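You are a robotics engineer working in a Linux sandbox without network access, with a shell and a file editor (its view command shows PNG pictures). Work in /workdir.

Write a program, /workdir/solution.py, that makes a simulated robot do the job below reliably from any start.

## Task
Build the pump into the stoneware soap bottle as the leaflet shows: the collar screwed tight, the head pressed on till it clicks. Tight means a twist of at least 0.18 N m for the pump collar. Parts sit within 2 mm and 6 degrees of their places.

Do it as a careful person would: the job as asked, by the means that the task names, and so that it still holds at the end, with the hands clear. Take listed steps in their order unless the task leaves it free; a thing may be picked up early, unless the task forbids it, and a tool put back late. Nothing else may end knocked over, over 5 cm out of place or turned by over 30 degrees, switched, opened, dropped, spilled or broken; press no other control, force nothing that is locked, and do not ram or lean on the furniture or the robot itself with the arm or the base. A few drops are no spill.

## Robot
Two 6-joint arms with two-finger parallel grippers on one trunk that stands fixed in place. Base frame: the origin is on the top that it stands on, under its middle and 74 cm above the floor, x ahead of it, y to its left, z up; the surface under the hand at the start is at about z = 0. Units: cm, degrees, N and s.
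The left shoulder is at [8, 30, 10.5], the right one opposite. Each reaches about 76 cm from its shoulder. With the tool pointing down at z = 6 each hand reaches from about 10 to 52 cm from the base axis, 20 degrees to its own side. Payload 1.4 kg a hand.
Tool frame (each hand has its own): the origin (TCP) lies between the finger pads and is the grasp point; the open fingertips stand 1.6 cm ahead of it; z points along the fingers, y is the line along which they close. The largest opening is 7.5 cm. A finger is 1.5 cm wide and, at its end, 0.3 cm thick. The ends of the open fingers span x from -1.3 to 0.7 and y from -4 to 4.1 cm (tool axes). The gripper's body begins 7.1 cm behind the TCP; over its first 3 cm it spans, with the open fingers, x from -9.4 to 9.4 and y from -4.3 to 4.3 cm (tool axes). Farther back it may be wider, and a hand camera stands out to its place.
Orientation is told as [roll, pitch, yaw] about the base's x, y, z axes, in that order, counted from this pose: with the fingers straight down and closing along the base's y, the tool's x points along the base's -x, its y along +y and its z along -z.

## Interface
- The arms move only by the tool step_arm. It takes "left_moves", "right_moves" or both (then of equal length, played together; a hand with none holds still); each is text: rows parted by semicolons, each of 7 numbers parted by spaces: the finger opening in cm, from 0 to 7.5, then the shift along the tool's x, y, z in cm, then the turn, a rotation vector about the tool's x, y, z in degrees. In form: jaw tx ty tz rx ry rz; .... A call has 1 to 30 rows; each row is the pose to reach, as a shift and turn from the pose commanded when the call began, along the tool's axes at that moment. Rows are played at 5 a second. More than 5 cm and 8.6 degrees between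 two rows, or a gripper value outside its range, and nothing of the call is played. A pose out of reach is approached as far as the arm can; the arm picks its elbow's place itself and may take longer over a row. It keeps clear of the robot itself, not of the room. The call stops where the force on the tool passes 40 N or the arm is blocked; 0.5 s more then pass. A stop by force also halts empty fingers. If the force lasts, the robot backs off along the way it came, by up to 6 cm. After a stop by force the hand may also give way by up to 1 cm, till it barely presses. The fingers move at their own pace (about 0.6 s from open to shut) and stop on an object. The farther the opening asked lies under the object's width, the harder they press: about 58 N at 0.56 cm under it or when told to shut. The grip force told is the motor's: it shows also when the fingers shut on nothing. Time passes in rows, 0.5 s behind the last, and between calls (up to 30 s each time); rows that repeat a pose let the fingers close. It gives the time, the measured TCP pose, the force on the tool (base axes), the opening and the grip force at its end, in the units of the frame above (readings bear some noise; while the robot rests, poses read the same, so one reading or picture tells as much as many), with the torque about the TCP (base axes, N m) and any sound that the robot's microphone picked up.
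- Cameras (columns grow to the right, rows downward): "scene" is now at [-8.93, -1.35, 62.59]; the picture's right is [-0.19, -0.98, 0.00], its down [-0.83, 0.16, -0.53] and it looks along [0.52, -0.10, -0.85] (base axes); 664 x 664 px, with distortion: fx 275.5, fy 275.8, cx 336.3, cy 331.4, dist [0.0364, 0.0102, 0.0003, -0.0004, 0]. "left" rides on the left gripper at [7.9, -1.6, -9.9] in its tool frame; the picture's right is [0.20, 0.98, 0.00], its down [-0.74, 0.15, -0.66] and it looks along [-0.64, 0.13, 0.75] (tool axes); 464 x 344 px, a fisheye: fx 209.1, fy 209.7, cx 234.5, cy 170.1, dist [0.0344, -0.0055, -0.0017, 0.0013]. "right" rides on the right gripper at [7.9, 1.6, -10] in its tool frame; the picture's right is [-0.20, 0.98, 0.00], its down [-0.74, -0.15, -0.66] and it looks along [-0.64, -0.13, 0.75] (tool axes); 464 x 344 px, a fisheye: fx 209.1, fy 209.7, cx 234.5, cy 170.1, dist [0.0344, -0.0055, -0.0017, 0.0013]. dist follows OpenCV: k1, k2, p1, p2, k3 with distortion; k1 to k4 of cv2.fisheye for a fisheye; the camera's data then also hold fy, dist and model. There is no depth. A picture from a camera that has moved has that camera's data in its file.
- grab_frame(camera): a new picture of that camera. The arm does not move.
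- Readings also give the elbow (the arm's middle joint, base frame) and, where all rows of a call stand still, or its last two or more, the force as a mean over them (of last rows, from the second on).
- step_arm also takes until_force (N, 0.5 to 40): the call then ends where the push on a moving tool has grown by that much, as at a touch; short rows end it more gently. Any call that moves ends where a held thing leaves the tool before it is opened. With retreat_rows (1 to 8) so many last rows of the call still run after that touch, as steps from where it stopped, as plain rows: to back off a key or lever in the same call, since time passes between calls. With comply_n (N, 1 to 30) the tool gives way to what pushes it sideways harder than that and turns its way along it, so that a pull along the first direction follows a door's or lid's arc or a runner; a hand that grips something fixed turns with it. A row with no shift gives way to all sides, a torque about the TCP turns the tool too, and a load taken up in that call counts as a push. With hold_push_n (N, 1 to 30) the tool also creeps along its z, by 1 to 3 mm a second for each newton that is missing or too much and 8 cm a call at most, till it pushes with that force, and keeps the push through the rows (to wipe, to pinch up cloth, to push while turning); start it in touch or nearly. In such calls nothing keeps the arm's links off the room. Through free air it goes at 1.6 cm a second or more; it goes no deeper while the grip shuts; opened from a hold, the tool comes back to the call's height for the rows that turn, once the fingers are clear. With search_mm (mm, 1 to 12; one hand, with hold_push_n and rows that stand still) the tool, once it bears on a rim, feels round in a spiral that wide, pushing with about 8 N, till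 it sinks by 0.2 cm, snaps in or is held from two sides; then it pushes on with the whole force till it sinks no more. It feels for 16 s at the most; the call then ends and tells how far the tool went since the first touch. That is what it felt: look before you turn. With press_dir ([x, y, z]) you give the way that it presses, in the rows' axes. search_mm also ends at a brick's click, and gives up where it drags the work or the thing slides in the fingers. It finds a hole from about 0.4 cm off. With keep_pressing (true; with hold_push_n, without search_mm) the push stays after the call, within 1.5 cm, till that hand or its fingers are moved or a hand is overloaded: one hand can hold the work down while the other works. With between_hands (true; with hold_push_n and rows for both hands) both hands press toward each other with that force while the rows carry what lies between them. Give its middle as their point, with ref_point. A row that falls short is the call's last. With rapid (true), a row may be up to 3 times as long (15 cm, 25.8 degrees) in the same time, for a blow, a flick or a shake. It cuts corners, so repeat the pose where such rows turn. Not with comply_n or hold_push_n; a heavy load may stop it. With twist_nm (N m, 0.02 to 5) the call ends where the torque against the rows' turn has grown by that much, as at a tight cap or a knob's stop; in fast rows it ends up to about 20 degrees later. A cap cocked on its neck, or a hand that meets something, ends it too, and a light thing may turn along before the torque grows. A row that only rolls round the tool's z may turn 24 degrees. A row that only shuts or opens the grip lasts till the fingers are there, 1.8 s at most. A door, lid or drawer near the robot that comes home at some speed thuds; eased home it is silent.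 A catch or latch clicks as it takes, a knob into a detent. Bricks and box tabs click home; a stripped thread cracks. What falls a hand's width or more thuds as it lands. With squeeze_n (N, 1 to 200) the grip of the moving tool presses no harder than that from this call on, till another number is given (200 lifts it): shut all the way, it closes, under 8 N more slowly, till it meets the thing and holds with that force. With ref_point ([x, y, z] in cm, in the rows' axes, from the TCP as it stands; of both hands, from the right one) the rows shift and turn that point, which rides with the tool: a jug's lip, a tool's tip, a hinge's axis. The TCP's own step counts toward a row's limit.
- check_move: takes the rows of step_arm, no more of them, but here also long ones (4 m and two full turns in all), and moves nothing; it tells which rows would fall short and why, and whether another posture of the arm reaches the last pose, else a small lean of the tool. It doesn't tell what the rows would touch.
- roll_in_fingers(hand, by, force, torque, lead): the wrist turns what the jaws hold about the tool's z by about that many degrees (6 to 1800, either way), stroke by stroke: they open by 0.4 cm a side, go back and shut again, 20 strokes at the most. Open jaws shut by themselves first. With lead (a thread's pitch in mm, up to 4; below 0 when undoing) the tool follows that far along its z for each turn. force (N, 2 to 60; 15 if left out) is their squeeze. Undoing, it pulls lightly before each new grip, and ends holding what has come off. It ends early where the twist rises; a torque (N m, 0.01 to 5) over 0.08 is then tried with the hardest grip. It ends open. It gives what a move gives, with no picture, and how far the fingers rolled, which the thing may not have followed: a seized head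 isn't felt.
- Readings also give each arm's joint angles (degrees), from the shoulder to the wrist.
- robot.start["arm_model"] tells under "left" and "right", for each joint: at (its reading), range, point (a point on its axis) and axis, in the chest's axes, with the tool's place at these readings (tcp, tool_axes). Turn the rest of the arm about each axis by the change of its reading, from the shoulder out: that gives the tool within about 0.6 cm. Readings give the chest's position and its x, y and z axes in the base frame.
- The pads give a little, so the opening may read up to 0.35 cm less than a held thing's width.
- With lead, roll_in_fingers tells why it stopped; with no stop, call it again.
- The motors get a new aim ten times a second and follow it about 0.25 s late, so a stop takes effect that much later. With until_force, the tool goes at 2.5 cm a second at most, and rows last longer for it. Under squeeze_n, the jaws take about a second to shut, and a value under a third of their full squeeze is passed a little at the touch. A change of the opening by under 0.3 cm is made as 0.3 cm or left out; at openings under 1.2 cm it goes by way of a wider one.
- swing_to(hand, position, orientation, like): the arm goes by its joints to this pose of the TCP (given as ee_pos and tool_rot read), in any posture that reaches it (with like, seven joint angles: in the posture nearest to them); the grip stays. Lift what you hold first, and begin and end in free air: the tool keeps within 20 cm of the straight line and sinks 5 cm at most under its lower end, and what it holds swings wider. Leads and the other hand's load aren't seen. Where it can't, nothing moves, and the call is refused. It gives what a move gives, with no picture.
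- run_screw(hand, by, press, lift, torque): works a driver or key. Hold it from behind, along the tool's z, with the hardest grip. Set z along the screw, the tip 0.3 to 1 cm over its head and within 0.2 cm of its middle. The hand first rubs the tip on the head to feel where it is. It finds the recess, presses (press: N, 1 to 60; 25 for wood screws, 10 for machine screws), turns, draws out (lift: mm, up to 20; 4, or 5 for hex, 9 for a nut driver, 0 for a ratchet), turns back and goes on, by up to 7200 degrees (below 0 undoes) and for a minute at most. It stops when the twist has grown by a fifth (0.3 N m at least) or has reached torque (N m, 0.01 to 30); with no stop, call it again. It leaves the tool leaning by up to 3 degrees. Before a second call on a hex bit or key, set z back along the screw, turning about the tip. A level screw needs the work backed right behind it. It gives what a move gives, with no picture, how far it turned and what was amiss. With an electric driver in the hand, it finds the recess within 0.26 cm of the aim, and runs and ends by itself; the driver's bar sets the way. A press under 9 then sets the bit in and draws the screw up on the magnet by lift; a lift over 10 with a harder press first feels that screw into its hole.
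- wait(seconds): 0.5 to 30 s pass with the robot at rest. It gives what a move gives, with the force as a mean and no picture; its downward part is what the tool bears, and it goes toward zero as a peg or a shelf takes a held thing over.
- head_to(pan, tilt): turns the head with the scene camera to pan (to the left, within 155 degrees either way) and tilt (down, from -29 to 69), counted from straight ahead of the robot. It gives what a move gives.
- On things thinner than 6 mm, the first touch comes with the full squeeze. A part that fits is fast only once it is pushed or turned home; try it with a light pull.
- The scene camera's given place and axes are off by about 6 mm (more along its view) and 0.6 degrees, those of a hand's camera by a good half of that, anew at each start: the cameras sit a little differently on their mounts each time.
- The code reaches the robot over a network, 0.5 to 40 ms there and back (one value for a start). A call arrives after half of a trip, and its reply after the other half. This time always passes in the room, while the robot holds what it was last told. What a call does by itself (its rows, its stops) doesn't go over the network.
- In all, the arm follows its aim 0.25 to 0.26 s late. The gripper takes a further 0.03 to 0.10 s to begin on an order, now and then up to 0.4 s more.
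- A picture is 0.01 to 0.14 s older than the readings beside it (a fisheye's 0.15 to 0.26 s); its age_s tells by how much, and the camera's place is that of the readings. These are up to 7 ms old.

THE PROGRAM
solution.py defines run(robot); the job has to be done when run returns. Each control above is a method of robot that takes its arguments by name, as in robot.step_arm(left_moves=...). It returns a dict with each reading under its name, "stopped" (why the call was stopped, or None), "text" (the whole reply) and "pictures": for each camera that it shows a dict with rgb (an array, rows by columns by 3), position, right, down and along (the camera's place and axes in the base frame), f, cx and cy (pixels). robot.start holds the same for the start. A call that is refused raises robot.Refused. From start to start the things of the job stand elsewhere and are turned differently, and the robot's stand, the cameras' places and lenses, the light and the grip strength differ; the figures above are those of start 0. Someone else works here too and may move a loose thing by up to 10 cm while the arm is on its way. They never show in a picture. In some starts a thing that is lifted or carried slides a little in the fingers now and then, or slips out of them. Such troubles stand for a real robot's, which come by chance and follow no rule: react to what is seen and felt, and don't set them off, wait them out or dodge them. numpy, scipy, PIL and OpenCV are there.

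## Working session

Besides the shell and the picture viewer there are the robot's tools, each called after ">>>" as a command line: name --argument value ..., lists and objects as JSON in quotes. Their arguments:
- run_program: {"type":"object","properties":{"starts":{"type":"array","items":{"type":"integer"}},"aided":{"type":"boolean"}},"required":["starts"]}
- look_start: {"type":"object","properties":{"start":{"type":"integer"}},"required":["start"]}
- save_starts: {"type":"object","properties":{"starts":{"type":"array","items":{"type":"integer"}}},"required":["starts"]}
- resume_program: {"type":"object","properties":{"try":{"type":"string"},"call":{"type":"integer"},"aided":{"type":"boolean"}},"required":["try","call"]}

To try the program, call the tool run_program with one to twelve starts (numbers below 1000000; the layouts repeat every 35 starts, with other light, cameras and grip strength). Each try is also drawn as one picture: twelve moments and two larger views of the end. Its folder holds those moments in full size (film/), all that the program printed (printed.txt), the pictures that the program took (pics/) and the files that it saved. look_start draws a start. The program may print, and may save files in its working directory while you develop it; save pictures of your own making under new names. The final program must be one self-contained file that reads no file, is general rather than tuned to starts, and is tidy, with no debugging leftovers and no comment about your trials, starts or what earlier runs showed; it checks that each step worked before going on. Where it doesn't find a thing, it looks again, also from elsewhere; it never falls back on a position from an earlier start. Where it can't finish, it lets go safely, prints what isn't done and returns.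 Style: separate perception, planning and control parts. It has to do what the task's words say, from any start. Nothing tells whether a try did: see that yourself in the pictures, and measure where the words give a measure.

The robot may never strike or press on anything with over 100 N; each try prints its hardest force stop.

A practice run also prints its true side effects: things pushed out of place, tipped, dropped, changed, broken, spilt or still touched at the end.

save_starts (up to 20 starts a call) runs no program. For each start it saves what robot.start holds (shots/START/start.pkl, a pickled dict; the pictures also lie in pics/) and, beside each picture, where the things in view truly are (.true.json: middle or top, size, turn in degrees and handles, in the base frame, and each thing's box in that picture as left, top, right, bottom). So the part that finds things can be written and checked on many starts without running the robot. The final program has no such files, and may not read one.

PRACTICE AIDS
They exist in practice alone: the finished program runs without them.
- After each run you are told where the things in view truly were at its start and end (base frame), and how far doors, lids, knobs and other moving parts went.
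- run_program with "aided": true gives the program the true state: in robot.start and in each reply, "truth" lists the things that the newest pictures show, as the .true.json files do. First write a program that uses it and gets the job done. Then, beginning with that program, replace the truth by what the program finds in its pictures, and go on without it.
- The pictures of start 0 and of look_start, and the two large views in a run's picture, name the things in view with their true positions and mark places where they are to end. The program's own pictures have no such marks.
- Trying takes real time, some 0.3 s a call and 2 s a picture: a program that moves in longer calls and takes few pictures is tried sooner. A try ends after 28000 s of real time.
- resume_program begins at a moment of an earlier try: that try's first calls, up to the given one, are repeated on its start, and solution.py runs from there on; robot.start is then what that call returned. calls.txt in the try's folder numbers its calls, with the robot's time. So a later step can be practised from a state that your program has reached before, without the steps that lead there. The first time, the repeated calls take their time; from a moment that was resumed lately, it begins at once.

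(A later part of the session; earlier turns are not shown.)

>>> run_program --starts '[0,2,3,7,12,15,19,21,22,33]' --aided true

```text
start 0: the program ran to its end; ended at 1423 s after 925 calls; force stops 0; side effects: none; picture: runs/021_start0/film.png
truly, at the start (base frame, cm): stoneware bottle middle [41.1, 6.3, 6.4], turned -39.0 degrees; neck gasket middle [28.7, 9.8, 2.3], turned -96.0 degrees; pump barrel middle [43.9, 17.5, 2.2], turned 100.0 degrees; valve ball middle [26.6, -5.6, 2.9], turned -96.0 degrees; pump spring middle [45.7, 13.3, 2.3], turned 62.0 degrees; pump piston middle [26.1, -1.3, 3.0], turned -115.0 degrees; pump collar middle [36.7, -20.5, 2.1], turned -13.0 degrees; pump head middle [42.5, -10.1, 2.3], turned 113.0 degrees; blue work board middle [33.4, 1.8, 2.4], turned -96.0 degrees; soap pump leaflet middle [65.0, -5.0, 13.3], turned -95.0 degrees; salts carton middle [54.5, 60.5, 1.0], turned -175.0 degrees; nail brush middle [66.0, 60.5, 1.1], turned 170.0 degrees; lavender soap middle [54.0, 68.5, 1.1], turned 175.0 degrees
truly, at the end (base frame, cm): stoneware bottle middle [41.4, 6.7, 6.4], turned -49.0 degrees; pump piston middle [41.4, 6.7, 13.4], turned -110.0 degrees; pump collar middle [41.4, 6.7, 11.9], turned -35.0 degrees; pump head middle [40.4, 8.0, 15.3], turned -140.0 degrees; blue work board middle [33.4, 1.7, 2.4], turned -96.0 degrees; salts carton middle [54.5, 60.5, 1.0], turned -175.0 degrees
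the fingers did not get hold of the gasket
the collar slipped out of the fingers
the head is not where it was seen
The pump is built.

start 2: the program ran to its end; ended at 1247 s after 783 calls; force stops 0; side effects: none; picture: runs/021_start2/film.png
truly, at the start (base frame, cm): stoneware bottle middle [35.9, 0.1, 6.4], turned -110.0 degrees; neck gasket middle [27.5, 4.5, 2.3], turned -90.0 degrees; pump barrel middle [43.4, 17.4, 1.5], turned 101.0 degrees; valve ball middle [27.0, -11.0, 2.9], turned -90.0 degrees; pump spring middle [24.8, 8.7, 2.3], turned -130.0 degrees; pump piston middle [35.0, -13.7, 3.0], turned 125.0 degrees; pump collar middle [49.7, 5.7, 1.9], turned 85.0 degrees; pump head middle [27.3, -25.9, 1.1], turned 75.0 degrees; blue work board middle [33.0, -3.0, 2.4], turned -90.0 degrees; salts carton middle [54.5, 55.5, 1.0], turned -175.0 degrees; soap pump leaflet middle [63.6, -2.9, 13.3], turned -86.0 degrees; lavender soap middle [54.0, 63.5, 1.1], turned 175.0 degrees; nail brush middle [66.0, 55.5, 1.1], turned 170.0 degrees; gift box leaflet middle [35.1, 70.0, 13.3], turned 90.0 degrees; balm tin middle [65.5, 63.5, 1.0], turned 90.0 degrees
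truly, at the end (base frame, cm): stoneware bottle middle [36.0, 0.1, 6.4], turned -112.0 degrees; pump piston middle [36.0, 0.0, 13.4], turned 94.0 degrees; pump collar middle [36.0, 0.1, 11.9], turned -55.0 degrees; pump head middle [34.6, 0.7, 15.4], turned -115.0 degrees; blue work board middle [33.0, -3.0, 2.4], turned -90.0 degrees; gift box leaflet middle [35.1, 70.0, 13.3], turned 90.0 degrees; salts carton middle [54.5, 55.5, 1.0], turned -175.0 degrees
the head slipped out of the fingers
the head slipped out of the fingers
The pump is built.

start 3: the program ran to its end; ended at 1020 s after 629 calls; force stops 0; side effects: none; picture: runs/021_start3/film.png
truly, at the start (base frame, cm): stoneware bottle middle [30.5, -13.8, 6.4], turned -137.0 degrees; neck gasket middle [22.5, -1.1, 2.3], turned -91.0 degrees; pump barrel middle [19.5, 8.3, 2.3], turned 153.0 degrees; valve ball middle [21.8, -16.6, 2.9], turned -91.0 degrees; pump spring middle [40.2, 3.3, 2.3], turned 56.0 degrees; pump piston middle [27.3, 1.7, 3.0], turned -179.0 degrees; pump collar middle [12.1, -2.4, 2.0], turned 164.0 degrees; pump head middle [45.5, -9.7, 1.1], turned -9.0 degrees; salts carton middle [49.5, 50.5, 1.0], turned -175.0 degrees; blue work board middle [27.9, -8.7, 2.4], turned -91.0 degrees; soap pump leaflet middle [56.2, -3.2, 13.3], turned -88.0 degrees; nail brush middle [61.0, 50.5, 1.1], turned 170.0 degrees; lavender soap middle [49.0, 58.5, 1.1], turned 175.0 degrees; gift box leaflet middle [30.1, 65.0, 13.3], turned 90.0 degrees; balm tin middle [60.5, 58.5, 1.0], turned 90.0 degrees; upper deck middle [13.5, 60.0, 1.0], turned -90.0 degrees
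truly, at the end (base frame, cm): stoneware bottle middle [30.4, -13.9, 6.4], turned -138.0 degrees; pump piston middle [30.3, -13.9, 13.4], turned 139.0 degrees; pump collar middle [30.4, -13.9, 11.9], turned -45.0 degrees; pump head middle [30.4, -12.4, 15.4], turned 179.0 degrees; blue work board middle [27.9, -8.7, 2.4], turned -91.0 degrees; salts carton middle [49.5, 50.5, 1.0], turned -175.0 degrees; gift box leaflet middle [30.1, 65.0, 13.3], turned 90.0 degrees; upper deck middle [13.5, 60.0, 1.0], turned -90.0 degrees; lavender soap middle [49.0, 58.5, 1.1], turned 175.0 degrees; soap pump leaflet middle [56.2, -3.2, 13.3], turned -88.0 degrees; nail brush middle [61.0, 50.5, 1.1], turned 170.0 degrees
the collar does not sit in its place
The pump is built.

start 7: the program ran to its end; ended at 3628 s after 2733 calls; force stops 0; side effects: none; picture: runs/021_start7/film.png
truly, at the start (base frame, cm): stoneware bottle middle [37.9, 10.7, 6.4], turned -3.0 degrees; neck gasket middle [27.5, 19.5, 2.3], turned -90.0 degrees; pump barrel middle [46.1, -6.8, 2.2], turned -96.0 degrees; valve ball middle [27.0, 4.0, 2.9], turned -90.0 degrees; pump spring middle [17.5, 12.5, 1.1], turned -93.0 degrees; pump piston middle [32.8, 16.9, 3.0], turned -162.0 degrees; pump collar middle [32.9, 24.4, 2.7], turned -127.0 degrees; pump head middle [21.3, 19.8, 2.3], turned -108.0 degrees; blue work board middle [33.0, 12.0, 2.4], turned -90.0 degrees; soap pump leaflet middle [59.3, 17.5, 13.3], turned -90.0 degrees
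truly, at the end (base frame, cm): stoneware bottle middle [44.5, 7.2, 6.4], turned -21.0 degrees; pump piston middle [44.6, 7.2, 13.4], turned 78.0 degrees; pump collar middle [44.5, 7.2, 11.9], turned 137.0 degrees; pump head middle [21.5, 19.7, 2.3], turned -108.0 degrees; blue work board middle [33.2, 11.9, 2.4], turned -90.0 degrees; soap pump leaflet middle [59.3, 17.5, 13.3], turned -90.0 degrees
the collar does not get tight
the collar does not get tight
the collar does not get tight
the collar does not get tight
the collar does not get tight
the collar does not get tight
the collar is not to be seen on the bottle
the bottle has been moved
the collar could not be fitted
Not done: collar, head

start 12: the program ran to its end; ended at 934 s after 588 calls; force stops 0; side effects: none; picture: runs/021_start12/film.png
truly, at the start (base frame, cm): stoneware bottle middle [29.0, -8.0, 6.4], turned -90.0 degrees; neck gasket middle [22.5, -0.5, 2.3], turned -90.0 degrees; pump barrel middle [43.6, -6.3, 1.5], turned -149.0 degrees; valve ball middle [22.0, -16.0, 2.9], turned -90.0 degrees; pump spring middle [14.8, -2.7, 2.3], turned -52.0 degrees; pump piston middle [34.5, -15.5, 3.0], turned -90.0 degrees; pump collar middle [16.7, 5.0, 2.7], turned -92.0 degrees; pump head middle [25.5, 6.9, 2.3], turned 76.0 degrees; salts carton middle [49.5, 50.5, 1.0], turned -175.0 degrees; soap pump leaflet middle [57.6, -9.4, 13.3], turned -93.0 degrees; blue work board middle [28.0, -8.0, 2.4], turned -90.0 degrees; nail brush middle [61.0, 50.5, 1.1], turned 170.0 degrees; lavender soap middle [49.0, 58.5, 1.1], turned 175.0 degrees; gift box leaflet middle [30.1, 65.0, 13.3], turned 90.0 degrees; balm tin middle [60.5, 58.5, 1.0], turned 90.0 degrees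; upper deck middle [13.5, 60.0, 1.0], turned -90.0 degrees
truly, at the end (base frame, cm): stoneware bottle middle [29.0, -8.0, 6.4], turned -92.0 degrees; pump piston middle [29.0, -8.0, 13.4], turned -176.0 degrees; pump collar middle [29.0, -8.0, 11.9], turned 120.0 degrees; pump head middle [30.5, -8.2, 15.3], turned 82.0 degrees; blue work board middle [28.0, -8.0, 2.4], turned -90.0 degrees; salts carton middle [49.5, 50.5, 1.0], turned -175.0 degrees; gift box leaflet middle [30.1, 65.0, 13.3], turned 90.0 degrees; upper deck middle [13.5, 60.0, 1.0], turned -90.0 degrees; soap pump leaflet middle [57.6, -9.4, 13.3], turned -93.0 degrees; lavender soap middle [49.0, 58.5, 1.1], turned 175.0 degrees; nail brush middle [61.0, 50.5, 1.1], turned 170.0 degrees
The pump is built.

start 15: the program ran to its end; ended at 937 s after 549 calls; force stops 0; side effects: none; picture: runs/021_start15/film.png
truly, at the start (base frame, cm): stoneware bottle middle [34.1, 2.4, 6.4], turned -30.0 degrees; neck gasket middle [27.8, 14.4, 2.3], turned -94.0 degrees; pump barrel middle [42.0, -5.6, 2.2], turned -2.0 degrees; pump spring middle [16.4, 13.0, 0.7], turned -82.0 degrees; pump piston middle [34.5, 17.1, 3.0], turned -122.0 degrees; pump collar middle [21.5, -14.6, 2.0], turned 53.0 degrees; pump head middle [21.8, 23.5, 2.3], turned -135.0 degrees; blue work board middle [32.7, 6.6, 2.4], turned -94.0 degrees; soap pump leaflet middle [60.5, 1.0, 13.3], turned -87.0 degrees; salts carton middle [54.5, 65.5, 1.0], turned -175.0 degrees
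truly, at the end (base frame, cm): stoneware bottle middle [34.0, 2.2, 6.4], turned -38.0 degrees; pump piston middle [34.0, 2.2, 13.4], turned -94.0 degrees; pump collar middle [34.0, 2.2, 11.9], turned 77.0 degrees; pump head middle [32.7, 3.0, 15.4], turned -121.0 degrees; blue work board middle [32.7, 6.6, 2.4], turned -94.0 degrees; soap pump leaflet middle [60.5, 1.0, 13.3], turned -87.0 degrees
The pump is built.

start 19: the program ran to its end; ended at 461 s after 235 calls; force stops 0; side effects: none; picture: runs/021_start19/film.png
truly, at the start (base frame, cm): stoneware bottle middle [34.8, 3.8, 6.4], turned -102.0 degrees; neck gasket middle [27.6, 19.5, 2.3], turned -100.0 degrees; pump barrel middle [40.3, -2.4, 2.2], turned 32.0 degrees; valve ball middle [24.5, 4.3, 2.9], turned -100.0 degrees; pump spring middle [37.0, 25.3, 2.3], turned 136.0 degrees; pump piston middle [28.7, 0.6, 3.0], turned 105.0 degrees; pump collar middle [43.7, 12.0, 2.7], turned 126.0 degrees; pump head middle [20.4, 26.3, 1.3], turned 114.0 degrees; blue work board middle [31.8, 11.2, 2.4], turned -100.0 degrees; soap pump leaflet middle [64.0, 2.5, 13.3], turned -81.0 degrees; salts carton middle [54.5, 65.5, 1.0], turned -175.0 degrees
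truly, at the end (base frame, cm): stoneware bottle middle [34.8, 3.8, 6.4], turned -102.0 degrees; neck gasket middle [25.4, 10.5, 1.4], turned -121.0 degrees; pump barrel middle [40.3, -2.4, 2.2], turned 32.0 degrees; valve ball middle [24.5, 4.3, 2.9], turned -100.0 degrees; pump spring middle [37.0, 25.3, 2.3], turned 136.0 degrees; pump piston middle [28.7, 0.6, 3.0], turned 105.0 degrees; pump collar middle [43.7, 12.0, 2.7], turned 126.0 degrees; pump head middle [20.4, 26.3, 1.3], turned 114.0 degrees; blue work board middle [31.8, 11.2, 2.4], turned -100.0 degrees
the fingers did not get hold of the gasket
the fingers did not get hold of the gasket
the fingers did not get hold of the gasket
the fingers did not get hold of the gasket
the fingers did not get hold of the gasket
the fingers did not get hold of the gasket
the fingers did not get hold of the gasket
the fingers did not get hold of the gasket
the gasket could not be fitted
Not done: gasket, barrel, ball, spring, piston, collar, head

start 21: the program ran to its end; ended at 1125 s after 701 calls; force stops 0; side effects: none; picture: runs/021_start21/film.png
truly, at the start (base frame, cm): stoneware bottle middle [35.8, -5.2, 6.4], turned 74.0 degrees; neck gasket middle [26.7, 6.4, 2.3], turned -90.0 degrees; pump barrel middle [44.1, -6.9, 2.2], turned -48.0 degrees; valve ball middle [26.2, -9.1, 2.9], turned -90.0 degrees; pump spring middle [45.3, 0.1, 2.3], turned 113.0 degrees; pump piston middle [32.3, 7.6, 3.0], turned 157.0 degrees; pump collar middle [45.4, -15.8, 2.7], turned 178.0 degrees; pump head middle [16.4, -16.2, 1.4], turned -87.0 degrees; salts carton middle [54.5, 55.5, 1.0], turned -175.0 degrees; blue work board middle [32.2, -1.2, 2.4], turned -90.0 degrees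; soap pump leaflet middle [65.2, -7.8, 13.3], turned -89.0 degrees; lavender soap middle [54.0, 63.5, 1.1], turned 175.0 degrees; nail brush middle [66.0, 55.5, 1.1], turned 170.0 degrees; gift box leaflet middle [35.1, 70.0, 13.3], turned 90.0 degrees; upper deck middle [18.5, 65.0, 1.0], turned -90.0 degrees; boat funnel middle [9.5, 58.5, 2.2], turned -90.0 degrees
truly, at the end (base frame, cm): stoneware bottle middle [35.8, -5.0, 6.4], turned 71.0 degrees; pump piston middle [35.8, -5.0, 13.4], turned 81.0 degrees; pump collar middle [35.8, -5.0, 11.9], turned 152.0 degrees; pump head middle [36.7, 8.2, 2.1], turned -162.0 degrees; blue work board middle [32.2, -1.1, 2.4], turned -90.0 degrees; upper deck middle [18.5, 65.0, 1.0], turned -90.0 degrees; gift box leaflet middle [35.1, 70.0, 13.3], turned 90.0 degrees; salts carton middle [54.5, 55.5, 1.0], turned -175.0 degrees
the head is not to be seen in its place
the fingers did not get hold of the head
no hand can get at the head
no hand can get at the head
no hand can get at the head
no hand can get at the head
no hand can get at the head
no hand can get at the head
the head could not be fitted
Not done: head

start 22: the program ran to its end; ended at 563 s after 315 calls; force stops 0; side effects: none; picture: runs/021_start22/film.png
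truly, at the start (base frame, cm): stoneware bottle middle [30.7, 8.3, 6.4], turned 115.0 degrees; neck gasket middle [21.2, 12.0, 2.3], turned -87.0 degrees; pump barrel middle [39.8, -2.9, 2.2], turned -121.0 degrees; pump spring middle [42.6, -7.2, 1.1], turned -127.0 degrees; pump piston middle [22.4, 1.7, 3.0], turned -100.0 degrees; pump collar middle [41.6, -12.7, 2.7], turned 7.0 degrees; pump head middle [33.3, -19.7, 1.1], turned -82.0 degrees; blue work board middle [27.1, 4.8, 2.4], turned -87.0 degrees; soap pump leaflet middle [58.7, 4.0, 13.3], turned -88.0 degrees; salts carton middle [49.5, 65.5, 1.0], turned -175.0 degrees; nail brush middle [61.0, 65.5, 1.1], turned 170.0 degrees
truly, at the end (base frame, cm): stoneware bottle middle [32.0, 9.1, 6.4], turned 117.0 degrees; neck gasket middle [32.0, 9.1, 11.8], turned -73.0 degrees; pump barrel middle [32.0, 9.1, 7.6], turned 111.0 degrees; pump spring middle [1.6, -45.4, 0.7], turned 46.0 degrees; pump piston middle [22.4, 1.7, 3.0], turned -100.0 degrees; pump collar middle [41.6, -12.7, 2.7], turned 7.0 degrees; pump head middle [33.3, -19.7, 1.1], turned -82.0 degrees; blue work board middle [27.1, 4.8, 2.4], turned -87.0 degrees; soap pump leaflet middle [58.7, 4.0, 13.3], turned -88.0 degrees
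the bottle has been moved
the bottle is not where it was
the bottle is not where it was
the bottle is not where it was
the bottle is not where it was
the bottle is not where it was
the spring slipped out of the fingers
the fingers did not get hold of the spring
the spring could not be fitted
Not done: spring, piston, collar, head

start 33: the program ran to its end; ended at 352 s after 205 calls; force stops 0; side effects: none; picture: runs/021_start33/film.png
truly, at the start (base frame, cm): stoneware bottle middle [35.4, 2.7, 6.4], turned -164.0 degrees; neck gasket middle [21.7, 9.5, 2.3], turned -92.0 degrees; pump barrel middle [25.5, 19.2, 2.3], turned 154.0 degrees; valve ball middle [20.8, -6.0, 2.9], turned -92.0 degrees; pump spring middle [15.6, 8.7, 2.3], turned 43.0 degrees; pump piston middle [31.8, 10.4, 3.0], turned -96.0 degrees; pump collar middle [37.8, -18.3, 2.7], turned -38.0 degrees; pump head middle [18.8, -22.9, 0.8], turned -14.0 degrees; blue work board middle [27.0, 1.9, 2.4], turned -92.0 degrees; soap pump leaflet middle [58.1, 1.4, 13.3], turned -91.0 degrees; salts carton middle [49.5, 60.5, 1.0], turned -175.0 degrees; nail brush middle [61.0, 60.5, 1.1], turned 170.0 degrees; lavender soap middle [49.0, 68.5, 1.1], turned 175.0 degrees
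truly, at the end (base frame, cm): stoneware bottle middle [35.4, 2.7, 6.4], turned -164.0 degrees; neck gasket middle [35.4, 2.7, 11.8], turned -47.0 degrees; pump barrel middle [35.5, 2.7, 7.6], turned 43.0 degrees; valve ball middle [20.8, -6.0, 2.9], turned -92.0 degrees; pump spring middle [15.6, 8.7, 2.3], turned 43.0 degrees; pump piston middle [31.8, 10.4, 3.0], turned -96.0 degrees; pump collar middle [37.8, -18.3, 2.7], turned -38.0 degrees; pump head middle [18.8, -22.9, 0.8], turned -14.0 degrees; blue work board middle [27.0, 1.9, 2.4], turned -92.0 degrees; salts carton middle [49.5, 60.5, 1.0], turned -175.0 degrees; soap pump leaflet middle [58.1, 1.4, 13.3], turned -91.0 degrees
the ball is not where it was seen
the ball is not where it was seen
the ball is not where it was seen
the ball is not where it was seen
the ball is not where it was seen
the ball is not where it was seen
the ball is not where it was seen
the ball is not where it was seen
the ball could not be fitted
Not done: ball, spring, piston, collar, head
```

```bash
cd /workdir; ls; wc -l src/* dev/*; ls tries 2>/dev/null | tail -15; cat dev/build.sh dev/lg.sh dev/x1.py
```

```text
__pycache__
dev
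pics
runs
shots
solution.py
src
start0
tmp
   175 src/10_geometry.py
   195 src/20_shapes.py
   253 src/30_vision.py
    93 src/31_kinds.py
   107 src/32_calibration.py
   140 src/34_eyes.py
   396 src/36_finder.py
   175 src/40_planning.py
    36 src/42_survey.py
   265 src/44_grasps.py
   268 src/50_control.py
   470 src/60_work.py
   185 src/70_job.py
    32 dev/aided.py
     2 dev/build.sh
   104 dev/core.py
    22 dev/e2.py
    25 dev/e3.py
    18 dev/e4.py
    25 dev/e5.py
    23 dev/e6.py
    21 dev/e7.py
    28 dev/e8.py
    19 dev/e9.py
   136 dev/harness.py
    48 dev/kin.py
     3 dev/lg.sh
    49 dev/loc.py
    15 dev/mont.py
    45 dev/s1.py
    19 dev/s2.py
    35 dev/shape.py
    24 dev/truth.py
    53 dev/vis.py
    19 dev/x1.py
    97 dev/xlib.py
  3620 total
#!/bin/sh
cd /workdir && cat src/*.py "$@" > solution.py && python3 -m py_compile solution.py
#!/bin/sh
# lg.sh run [grep -v pattern]
grep -v "${2:-measured\|CHECK\|before grip}" /workdir/runs/$1*/log.txt | sed 's/ (call [0-9]*)//; s/  */ /g; s/\[ /[/g; s/ \]/]/g' | cut -c1-${3:-210}

def is_start(n):
    import json
    j = json.load(open('/workdir/shots/%d/pics/000_scene.true.json' % n)); T = {t['name']: t for t in (j if isinstance(j, list) else j['things'])}
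    return all(np.allclose(T[k]['centre'], Dev.first[k]['centre'], atol=.25) for k in ('stoneware bottle', 'blue work board'))
_run = run
def run(robot):
    Dev.first = {t['name']: t for t in robot.start['truth']}
    if is_start(7):
        Screwer.TWIST = 1.3; log('CRACK TEST')
    if is_start(19):
        log('SET DOWN TEST'); _take = Handler.take; done = set()
        def take(self, step):
            arm = _take(self, step)
            if step.name not in done:
                done.add(step.name); self.sight(arm, True); self.set_down(arm); log('SET DOWN', step.name, self.things[step.name].position); arm = _take(self, step)
            return arm
        Handler.take = take
    _run(robot)
```

```bash
cd /workdir; cat src/70_job.py src/60_work.py | head -420
```

```text
# ======================================================================================
# THE JOB: the leaflet's steps in their order, each checked and tried again if it failed
# ======================================================================================


class Job:
    ATTEMPTS = 8
    HEAD_TURNS = [(0, 58), (15, 50), (-15, 50), (0, 66)]

    def __init__(self, robot):
        self.link = Link(robot)
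        self.arms, self.eyes = self.link.arms, Eyes(self.link)
        self.room = self.finder = self.worker = None
        self.to_do = [step.name for step in STEPS]

    def _scene_pictures(self):
        """The first picture of the scene camera, then new ones with the head turned."""
        yield self.link.robot.start["pictures"]["scene"]
        for pan, tilt in self.HEAD_TURNS:
            self.link.call("head_to", pan=pan, tilt=tilt)
            yield self.link.call("grab_frame", camera="scene")["pictures"]["scene"]

    def get_bearings(self):
        """Finds the board, the leaflet and the bottle."""
        for data in self._scene_pictures():
            picture = Picture(data)
            picture.screens = [arm.standing for arm in self.arms.values()]
            board = self.eyes.find_board(picture)
            if board:
                self.room = self.eyes.room = Room(board)
                self.finder, picture = Finder(self.eyes), self.eyes.develop("scene", data)
                self.finder.find_leaflet(picture)
                if self.finder.find(BOTTLE, [picture]):
                    self.worker = Screwer(self.link, self.eyes, self.finder)
                    return
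        raise Trouble("the board with the bottle is not to be seen")

    def _insist(self, move, *arguments):
        """Tries a move again if the bottle was moved meanwhile; tells whether it was made."""
        for _ in range(2):
            try:
                move(*arguments)
                return True
            except Slipped:
                raise
            except Trouble as trouble:
                print(trouble)
        return False

    def park(self):
        for arm in self.arms.values():
            self._insist(self.worker.park, arm)

    def survey(self, arm):
        """Pictures of a hand's side of the table from several directions."""
        pictures = [self.eyes.look(arm.hand) for q in survey_postures(self.worker.planner, arm.hand, 3)
                    if self._insist(self.worker.travel, arm, q)]
        self._insist(self.worker.park, arm)
        return pictures

    def take_stock(self, pictures):
        """Finds the parts in these pictures. The gasket and the ball are first taken to be on their pegs."""
        things = self.room.things
        for name in self.to_do:
            things.pop(name, None)
        for kind in PEG_SEATS:
            self.room.expect_on_peg(kind)
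        for kind in LOOKS:
            if kind.name not in things:
                self.finder.find(kind, pictures)

    def prepare(self):
        """Learns how the arms differ from their readings, and where the parts are."""
        for hand, arm in self.arms.items():
            self.eyes.learn_fingers(self.eyes.develop(hand, self.link.robot.start["pictures"][hand]))
            arm.recount()
        self.park()
        for hand, arm in self.arms.items():
            self.eyes.learn_fingers(self.eyes.look(hand))
            arm.fingers(1.4)
            self.eyes.learn_fingers(self.eyes.look(hand))
        self.take_stock([self.eyes.look("scene")])
        pictures = [picture for arm in self.arms.values() for picture in self.survey(arm)]
        self.take_stock([self.eyes.look("scene"), *pictures])

    def search(self, step, pictures):
        """Looks for a part with the scene camera, then with each hand's."""
        self.park()
        pictures = [self.eyes.look("scene"), *pictures]
        for arm in (None, *self.arms.values()):
            pictures += self.survey(arm) if arm else []
            if self.finder.find(step.kind, pictures):
                return
        if step.kind not in PEG_SEATS:
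            raise Lost(f"the {step.name} is not to be found")
        self.room.expect_on_peg(step.kind)

    def holding(self):
        return next((arm for arm in self.arms.values() if arm.held), None)

    def check(self, step, arm):
        """Makes sure that a part which was let go over the bottle sits in its place."""
        part, bottle = self.room.things[step.name], self.room.things["bottle"]
        part.ride(bottle)
        seat = pose(UP * step.seat, rot_between(part.seat[:3, 2], UP) @ part.seat[:3, :3])
        part.home, part.seat, part.play = seat, seat, spread([0.05, 0.05, 0.04], [0.3, 0.3, 0])
        self.room.built.append(step.name)
        try:
            if step.kind in (BALL, SPRING):
                self.worker.look_inside(arm, step)
            else:
                self.worker.look_at_seat(arm, step)
        except Trouble:
            self.room.built.remove(step.name)
            raise

    def free_hands(self):
        for arm in sorted(self.arms.values(), key=lambda arm: arm is self.room.steadied):
            arm.relax()
            if arm.held is None and arm.jaw < 0.5:
                arm.fingers(arm.gap + 1.2, 200, 4)
            self.worker.withdraw(arm)
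        self.room.steadied = None

    def recover(self, step, trouble):
        """Gets the hands clear after a trouble, and forgets what has turned out wrong."""
        self.free_hands()
        part = self.room.things.get(step.name)
        if isinstance(trouble, Slipped) and np.linalg.norm((part.position - self.worker.mouth(step))[:2]) < 1.2:
            self.check(step, trouble.arm)
        elif isinstance(trouble, (Slipped, Lost)):
            self.room.things.pop(step.name, None)
        elif isinstance(trouble, BottleLost):
            self.park()
            self.finder.bottle_has_moved()

    def build(self, step):
        trouble, disproofs = None, []
        for _ in range(self.ATTEMPTS):
            try:
                if trouble:
                    self.recover(step, trouble)
                if step.name not in self.room.things:
                    self.search(step, disproofs)
                if step.name not in self.room.built:
                    arm = self.worker.ready(self.holding() or self.worker.take(step), step)
                    self.worker.put_in(arm, step)
                    self.check(step, arm)
                if step.kind is COLLAR:
                    self.worker.screw(step)
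                self.to_do.remove(step.name)
                return
            except Trouble as error:
                print(error)
                trouble = error
                disproofs = disproofs[-2:] + error.pictures if isinstance(error, Lost) else []
        raise Trouble(f"the {step.name} could not be fitted")

    def clear_away(self):
        """Puts down what is still held and takes the hands away."""
        try:
            self.free_hands()
            if self.holding():
                self._insist(self.worker.set_down, self.holding())
        except Slipped as trouble:
            print(trouble)
        self.park()

    def run(self):
        try:
            self.get_bearings()
            self.prepare()
            for step in STEPS:
                self.build(step)
        except Trouble as trouble:
            print(trouble)
        if self.worker:
            self.clear_away()
        print("Not done: " + ", ".join(self.to_do) if self.to_do else "The pump is built.")


def run(robot):
    Job(robot).run()


# ======================================================================================
# CONTROL 2: getting about, taking parts and putting them in
# ======================================================================================


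def note(*words):
    pass


class Mover:
    """Takes the hands from place to place."""

    def __init__(self, link, eyes, finder):
        self.link, self.arms, self.eyes, self.finder = link, link.arms, eyes, finder
        self.room, self.things = eyes.room, eyes.room.things
        self.planner = Planner(self.room, self.arms)
        self.watcher = None

    def other(self, arm):
        return self.arms[OTHER[arm.hand]]

    def posture(self, arm, tool):
        q = self.planner.joints(arm.hand, tool, -2)
        if q is None:
            raise Trouble(f"the {arm.hand} arm does not reach")
        return q

    def _drive(self, arm, goal, need):
        """Follows a route with this much room, if there is one; tells whether the arm arrived."""
        if not self.room.steadied and self.finder.bottle_has_moved():
            raise Trouble("the bottle has been moved")
        if not arm.counted:
            arm.recount()
        route = self.planner.route(arm.hand, goal, need) if self.planner.clearance(arm.hand, goal) > 0.3 else None
        return bool(route) and arm.follow(route, pace=2.8 if arm.held else 3.5, hold=2)

    def travel(self, arm, goal):
        for need in (2.0, 2.0, 1.2, 0.6):
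            if self._drive(arm, goal, need):
                return
            note("no way", arm.hand, need, self.planner.clearance(arm.hand, goal), self.planner.clearance(arm.hand, arm.angles))
            if not self.room.steadied:
                self.park(self.other(arm))
        raise Trouble(f"the {arm.hand} arm finds no way")

    def park(self, arm):
        rest = self.planner.rest(arm.hand)
        if arm is self.watcher:
            self.watcher = None
        return np.abs(arm.angles - rest).max() < 3 or self._drive(arm, rest, 2.0) or self._drive(arm, rest, 0.8)

    def make_room(self, arm, tools, gap):
        """Parks the other arm if it is near any of these poses."""
        figures = [arm.figure(self.posture(arm, tool), gap) for tool in tools]
        if min(spheres_apart(figure.spheres, self.other(arm).standing.spheres) for figure in figures) < 6:
            self.park(self.other(arm))

    def withdraw(self, arm):
        """Takes a hand straight out of a tight place: upwards, or backwards where that is roomier."""
        def roominess(way):
            postures = [self.planner.joints(arm.hand, shifted(arm.tool, way * far), -2) for far in (0.7, 1.5, 3)]
            return sum(-9 if q is None else min(1, self.planner.clearance(arm.hand, q)) for q in postures)

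        for _ in range(5):
            if self.planner.clearance(arm.hand, arm.angles) > 1.2:
                return
            way = UP if arm.held else max((UP, -arm.tool[:3, 2]), key=roominess)
            if not arm.line(shifted(arm.tool, way * 3)):
                return

    def look_at(self, arm, points, distances, elevations, skip=(), earlier=()):
        """A picture that has some points in plain view, from another side than the earlier ones; or None."""
        target, screens = points.mean(0), [self.other(arm).standing, *self.room.obstacles(skip)]

        def cost(spot):
            q, eye = spot
            turn = min([60] + [angle_between(eye - target, picture.eye - target) for picture in earlier])
            return sweep(q - arm.angles) - 200 * self.planner.view(arm.hand, q, points, screens).mean() - 1.5 * turn

        spots = self.planner.lookouts(arm.hand, target, distances, elevations, 2.0, 16)
        if not spots:
            return None
        self.travel(arm, min(spots, key=cost)[0])
        return self.eyes.look(arm.hand)

    def post(self, arm, target, tall, tools):
        """Sends the other hand to where its camera sees the target from the side while arm takes these poses."""
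        other, self.watcher = self.other(arm), None
        goal = self.planner.post(other.hand, target, tall, [arm.figure(self.posture(arm, tool)) for tool in tools])
        if goal is None:
            self.park(other)
        else:
            if self.planner.clearance(other.hand, goal) < 2:
                self.park(arm)
            self.travel(other, goal)
            self.watcher = other

    def pictures(self, arm):
        return [self.eyes.look(each.hand) for each in (self.watcher, arm) if each]


class Handler(Mover):
    """Takes parts, passes them from hand to hand and sets them down."""

    GRIP_GAUGE = np.diag(1 / np.array([0.1, 0.1, 0.09, 2, 2, 2]))

    def __init__(self, link, eyes, finder):
        super().__init__(link, eyes, finder)
        self.grasps = Grasps(self.planner)

    def shut_on(self, arm, name, pinch, squeeze=None, failure=Trouble):
        arm.fingers(0, squeeze or pinch.squeeze, 8)
        if abs(arm.gap - pinch.width) > 0.45:
            arm.fingers(pinch.width + 1.3, 200)
            raise failure(f"the fingers did not get hold of the {name}")

    def examine(self, thing):
        """Looks at a loose part from close by till it is clear how it lies."""
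        points, pictures = apply(thing.pose, thing.kind.shell), []
        arm = self.arms["left" if points[:, 1].mean() > 0 else "right"]
        self.park(self.other(arm))
        near = 10.5 + thing.kind.radius * 0.7
        for _ in range(4):
            picture = (self.look_at(arm, points, (near, near + 4), (35, 75), [thing], pictures)
                       or self.look_at(arm, points, (near + 4, near + 14), (30, 90), [thing], pictures))
            if picture is None:
                return
            pictures.append(picture)
            sure = self.finder.confirm(thing, pictures)
            if sure is None:
                raise Lost(f"the {thing.kind.name} is not where it was seen", pictures)
            if sure:
                return

    def take(self, step):
        thing = self.things[step.name]
        self.examine(thing)
        way = self.grasps.way(step, thing)
        if way is None:
            raise Lost(f"no hand can get at the {step.name}")
        note("way", step, way)
        arm = self.arms[way.hand]
        self.make_room(arm, [thing.pose @ way.hold], way.opening)
        arm.fingers(way.opening, 200)
        self.travel(arm, self.posture(arm, shifted(thing.pose @ way.hold, UP * way.rise)))
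        picture = self.eyes.look(arm.hand)
        if not self.finder.refine(thing, picture):
            raise Lost(f"the {step.name} is not where it was seen", [picture])
        tool = thing.pose @ way.hold
        arm.line(shifted(tool, UP * 0.35))
        arm.settle(tool, PAD, self.GRIP_GAUGE)
        if way.pinch.overhang < 0.1:
            arm.dip(0.3)
            arm.relax()
        note("before grip", step, arm, tool)
        self.shut_on(arm, step.name, way.pinch, failure=Lost)
        note("gripped", step, arm, tool)
        arm.hold(thing, way.pinch)
        arm.line(shifted(arm.tool, UP * (way.rise + 1)))
        self.withdraw(arm)
        return arm

    def sight(self, arm, unsure=False):
        self.eyes.sight(arm, self.pictures(arm), unsure)

    def hand_over(self, giver, step):
        """Passes the held part to the other hand, which grips it from its other end."""
        taker, thing, self.watcher = self.other(giver), giver.held, None
        self.sight(giver, True)
        plan = self.grasps.handover(step, giver.hand, giver.pinch, inverse(thing.seat))
        if plan is None:
            self.set_down(giver)
            raise Trouble(f"the {step.name} can't be passed to the other hand")
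        note("handover", plan.cost, plan.place[:3, 3])
        self.make_room(giver, [plan.place @ inverse(thing.seat)], giver.gap)
        self.travel(giver, self.posture(giver, plan.place @ inverse(thing.seat)))
        taker.fingers(plan.pinch.width + 1.2, 200)
        self.travel(taker, self.posture(taker, backed(thing.pose @ plan.hold, 4)))
        self.watcher = taker
        for distance in (2.2, 0, 0):
            self.sight(giver, distance > 0)
            tool = backed(thing.pose @ plan.hold, distance)
            if np.linalg.norm(difference(tool, taker.tool)[:3]) > 0.6:
                taker.line(tool)
            taker.settle(tool, PAD, self.GRIP_GAUGE / (1 + distance / 2))
        note("before grip", step, taker, tool)
        self.shut_on(taker, step.name, plan.pinch)
        note("gripped", step, taker, tool)
        taker.hold(giver.release(), plan.pinch)
        giver.fingers(giver.pinch.width + 0.9, rows=4)
        giver.line(backed(giver.tool, 4))
        self.watcher = giver
        self.sight(taker, True)
        return taker

    def set_down(self, arm):
        """Puts the held part on a free spot of the board."""
        tool = self.grasps.setting_down(arm.hand, arm.held)
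        if tool is None:
            raise Trouble(f"there is no place to put the {arm.held.kind.name}")
        self.make_room(arm, [tool], arm.gap)
        self.travel(arm, self.posture(arm, shifted(tool, UP * 3)))
        arm.line(shifted(tool, UP * 0.3))
        arm.dip(0.45)
        arm.release()
        arm.relax()
        arm.fingers(arm.pinch.width + 1, rows=4)
        arm.line(shifted(arm.tool, UP * 4))

    def ready(self, arm, step):
        """The hand that holds the part well for putting it in, after handovers if need be."""
        for _ in range(3):
            if arm.pinch in step.pinches and self.grasps.fitting(arm.hand, step, inverse(arm.held.seat))[0] < np.inf:
                return arm
            arm = self.hand_over(arm, step)
        self.set_down(arm)
        raise Trouble(f"the {step.name} is held too awkwardly")


class Fitter(Handler):
    """Puts held parts into the bottle."""

    def mouth(self, step):
        guide = self.things[step.guide]
        return apply(guide.pose, UP * guide.kind.shell[:, 2].max())

    def height(self, thing):
        return apply(inverse(self.things["bottle"].pose), thing.position)[2]

    def goal(self, arm, step, height, spin=None):
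        """The tool's pose that has the held part in line with its guide, at this height."""
        bottle, mouth = self.things["bottle"], self.mouth(step)
        turn = rot_between(arm.held.axis, bottle.axis) @ arm.held.pose[:3, :3] if spin is None else rot_z(spin)
```

```bash
cd /workdir; sed -n 232,470p src/60_work.py
```

```text
    def goal(self, arm, step, height, spin=None):
        """The tool's pose that has the held part in line with its guide, at this height."""
        bottle, mouth = self.things["bottle"], self.mouth(step)
        turn = rot_between(arm.held.axis, bottle.axis) @ arm.held.pose[:3, :3] if spin is None else rot_z(spin)
        return pose(mouth + bottle.axis * (height - (mouth - bottle.position) @ bottle.axis), turn) @ inverse(arm.held.seat)

    def sight_over_bottle(self, arm, unsure=False):
        self.sight(arm, unsure)
        bottle = self.things["bottle"]
        if bottle.points > 60 and bottle.support < 0.2:
            raise BottleLost("the bottle is not where it was")

    def line_up(self, arm, step, gate, hover=0.0, aim=(0, 0, 0), unsure=False):
        """Brings the held part into a gate. With hover, a dip by that much will centre it."""
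        height, centre, tolerance = gate
        for attempt in range(7):
            self.sight_over_bottle(arm, unsure and not attempt)
            point = apply(arm.held.seat, UP * centre)
            arc = arm.rates(apply(arm.tool, point))[:, 1]
            goal = shifted(self.goal(arm, step, height), arc[:3] * hover / arc[2] + aim)
            gauge = arm.gauge(tolerance, 0.25 if hover else max(0.13, 1.5 * tolerance), 1.5 if hover else 2.0)
            note("gate", step, arm, goal, -arm.miss(goal, point)[:3])
            if excess(gauge @ arm.miss(goal, point)).max() < 1 + attempt / 10:
                return
            arm.settle(goal, point, gauge / 0.9, 6)

    def enter(self, arm, step):
        """Dips the part into a tight opening. Where it rests on the rim instead, it is lifted and aimed anew."""
        rim = step.rim[0]
        arm.line(self.goal(arm, step, rim + HOVER + 0.1))
        for attempt in range(10):
            aim = rot_z(137.5 * attempt)[:, 0] * 0.045 * np.sqrt(max(0, attempt - 1))
            self.line_up(arm, step, step.rim, HOVER, aim)
            arm.dip(self.height(arm.held) - rim + 0.55)
            if step.kind is HEAD:
                arm.press(PUSH * 8)
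            else:
                self.sight_over_bottle(arm)
            note("dipped", step, arm, self.height(arm.held) - rim)
            if self.height(arm.held) < rim - 0.25:
                return
            if step.kind is HEAD:
                arm.relax()
            arm.dip(self.height(arm.held) - rim - HOVER)
        raise Trouble(f"the {step.name} does not go in")

    def press_home(self, arm, step):
        """Presses harder and harder till the part clicks."""
        self.link.heard = ""
        arm.fingers(0, 45)
        for _ in range(8):
            if not arm.press(PUSH * 3.5) or "snap" in self.link.heard or "click" in self.link.heard:
                break
            note("pressed", arm.force, self.height(arm.held))
        arm.relax()
        arm.relax()

    def put_in(self, arm, step):
        _, spin = self.grasps.fitting(arm.hand, step, inverse(arm.held.seat))
        high = step.gates[0][0]
        self.post(arm, self.mouth(step), 2 * step.kind.radius,
                  [self.goal(arm, step, z, spin) for z in (high + 2, step.release, (high + step.release) / 2)])
        if self.watcher:
            self.eyes.measure(self.eyes.assembly(0.25), [self.eyes.look(self.watcher.hand)], (12, 3, 2))
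        self.travel(arm, self.posture(arm, self.goal(arm, step, high + 1.5, spin)))
        self.sight_over_bottle(arm, True)
        for gate in step.gates:
            if not arm.line(self.goal(arm, step, gate[0] + 0.1)):
                raise Trouble(f"the {step.name} can't be brought over the bottle")
            self.line_up(arm, step, gate)
        if step.rim:
            self.enter(arm, step)
        if step.kind is HEAD:
            self.press_home(arm, step)
        elif self.height(arm.held) > step.release + 0.25:
            arm.dip(self.height(arm.held) - step.release)
        arm.release()
        arm.fingers(arm.pinch.width + 1, rows=4)
        arm.line(shifted(arm.tool, UP * 3.5))

    def look_at_seat(self, arm, step):
        part = self.things[step.name]
        across, tilt = (0.15, 3) if step.kind is GASKET else (0.05, 2.5)
        for sink in (0.2, 0.8):
            pictures = self.pictures(arm)
            if self.eyes.measure_built(part, pictures, sink, tilt, across):
                break
            part.seat = part.home
        else:
            raise Lost(f"the {step.name} is not to be seen in its place")
        off, rise = np.linalg.norm(part.seat[:2, 3]), part.seat[2, 3] - step.seat
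        note("seat", step, off, rise, angle_between(part.seat[:3, 2], UP))
        if off > 0.3 + across or rise > 0.2 or angle_between(part.seat[:3, 2], UP) > 6:
            raise Trouble(f"the {step.name} does not sit in its place")

    def look_inside(self, arm, step):
        for viewer in (arm, self.other(arm), arm):
            picture = self.look_at(viewer, self.mouth(step)[None], (8.5, 14), (85, 90), [self.things["barrel"]])
            if picture:
                self.eyes.measure(self.eyes.assembly(), [picture])
                if self.finder.is_inside(step.kind, picture):
                    return
            self.park(viewer)
        raise Lost(f"the {step.name} is not to be seen in the barrel")


class Screwer(Fitter):
    """Screws the collar down."""

    LEFT_OVER = 70  # degrees of thread that are left for the hand that tightens
    TWIST = 0.42  # N m, well over what counts as tight, since the readings are rough

    def swivel(self, arm, start, angle, **options):
        """Turns the tool on about the bottle's axis till it is at this angle from start, anticlockwise
        from above. With the collar in its fingers it follows the thread."""
        foot, turn = self.things["bottle"].position, difference(arm.tool, start)[5]
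        lead = UP * THREAD_PITCH / 360 * (arm.jaw == 0)
        return arm.follow([self.posture(arm, shifted(turned(start, rot_z(each), foot), lead * each))
                           for each in np.linspace(turn, angle, int(abs(angle - turn) / 6.5) + 2)[1:]], 3, **options)

    def collar_grip(self, step, plan, turn=0.0):
        return pose(self.things[step.name].position) @ step.pinch.hold(plan.spin - turn, plan.lean)

    def thread_left(self, arm, step):
        """By how many degrees the collar has still to turn, going by its height."""
        collar = self.things[step.name]
        if not self.eyes.measure_built(collar, self.pictures(arm), 0.15, 1):
            raise Trouble("the collar is not to be seen on the bottle")
        note("stroke", step, arm, self.height(collar))
        return (self.height(collar) - COLLAR_TIGHT) / THREAD_PITCH * 360

    def grip_collar(self, arm, step, plan):
        tool = self.collar_grip(step, plan)
        if np.abs(difference(tool, arm.tool)).max() > 0.6:
            arm.line(tool)
        arm.settle(tool, PAD, np.diag(1 / np.array([0.1, 0.1, 0.2, 1.5, 1.5, 5])), 5)
        self.shut_on(arm, step.name, step.pinch, 40)
        return arm.tool

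    def swing_back(self, arm, step, plan):
        turn = wrap(heading(self.collar_grip(step, plan)[:3, 1]) - heading(arm.tool[:3, 1]))
        self.swivel(arm, arm.tool, turn)

    def run_down(self, step):
        """Turns the collar nearly home in long strokes, bearing down on it to keep the bottle still."""
        plan = self.grasps.spinning(step)
        if plan is None:
            return
        arm, opening = self.arms[plan.hand], step.pinch.width + 1.2
        self.post(arm, self.things[step.name].position + UP, 2,
                  [shifted(self.collar_grip(step, plan, share * plan.angle), UP * rise)
                   for share, rise in ((0, 4), (0, 0), (0.25, 0), (0.75, 0), (1, 0), (1, 4), (0.5, 0))])
        arm.fingers(opening, 200)
        self.travel(arm, self.posture(arm, shifted(self.collar_grip(step, plan), UP * 3.5)))
        lefts = [self.thread_left(arm, step)]
        while lefts[-1] > self.LEFT_OVER + 25 and (len(lefts) < 6 or lefts[-6] - lefts[-1] > 1.5 * plan.angle):
            start, angle = self.grip_collar(arm, step, plan), min(plan.angle, lefts[-1] - self.LEFT_OVER)
            arm.press(PUSH * 14)
            self.swivel(arm, start, -angle, wrench=PUSH * 14)
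            arm.relax()
            arm.fingers(opening)
            self.swing_back(arm, step, plan)
            lefts.append(self.thread_left(arm, step))
        arm.line(shifted(arm.tool, UP * 3.5))

    def twist(self, arm):
        """The torque on a hand about the bottle's axis."""
        lever = (arm.position - self.things["bottle"].position) / 100
        return arm.moment[2] + np.cross(lever, arm.force)[2]

    def steady(self, holder, tool):
        """Takes hold of the bottle's body."""
        bottle = self.things["bottle"]
        offset = tool[:3, 3] - bottle.position
        holder.fingers(7.5, 200)
        self.travel(holder, self.posture(holder, backed(tool, 5)))
        for distance in (2.5, 0):
            self.eyes.measure(self.eyes.assembly(), self.pictures(holder))
            tool = pose(bottle.position + offset, tool[:3, :3])
            holder.line(backed(tool, distance))
        holder.settle(tool, PAD, self.GRIP_GAUGE / 1.5)
        self.shut_on(holder, "bottle", BODY_PINCH)
        self.room.steadied = holder

    def unsteady(self):
        holder, self.room.steadied = self.room.steadied, None
        holder.relax()
        holder.fingers(7.5, 200, 4)
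        holder.line(backed(holder.tool, 5))

    def twist_stroke(self, arm, holder, start, longest):
        """Turns the collar step by step, both arms braced for the torque; tells whether it got tight."""
        twist = braced = turn = 0
        while turn < longest and twist < self.TWIST:
            turn = -difference(arm.tool, start)[5] + (3 if twist < 0.12 else 1)
            self.swivel(arm, start, -turn, wrench=np.eye(6)[5] * -braced, hold=2)
            twist = self.twist(arm)
            note("tighten", turn, twist, self.twist(holder), arm, holder, start)
            if twist > max(0.12, braced):
                holder.press(np.eye(6)[5] * (twist - braced), 1)
                braced = twist
        return twist >= self.TWIST

    def tighten(self, step):
        """Turns the collar tight with one hand while the other holds the bottle."""
        plan, hold = self.grasps.tightening(step) or (None, None)
        if plan is None:
            raise Trouble("the hands can't get at the bottle and the collar together")
        arm, opening = self.arms[plan.hand], step.pinch.width + 1.2
        holder, self.watcher = self.other(arm), None
        note("tightening", plan, hold)
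        self.park(holder)
        arm.fingers(opening, 200)
        self.travel(arm, self.posture(arm, backed(self.collar_grip(step, plan), 4)))
        self.watcher = arm
        self.steady(holder, hold)
        self.watcher = holder
        left, tight = self.thread_left(arm, step), False
        for _ in range(int((max(left, 0) + 200) / plan.angle) + 1):
            tight = self.twist_stroke(arm, holder, self.grip_collar(arm, step, plan), plan.angle)
            for _ in range(2):
                arm.relax()
                holder.relax()
            arm.fingers(opening)
            if tight:
                break
            self.swing_back(arm, step, plan)
            self.thread_left(arm, step)
        arm.line(backed(arm.tool, 4))
        self.unsteady()
        if not tight:
            raise Trouble("the collar does not get tight")
        return arm

    def screw(self, step):
        self.run_down(step)
        arm = self.tighten(step)
        if self.thread_left(arm, step) > 200:
            raise Trouble("the collar has stuck before it is home")
```

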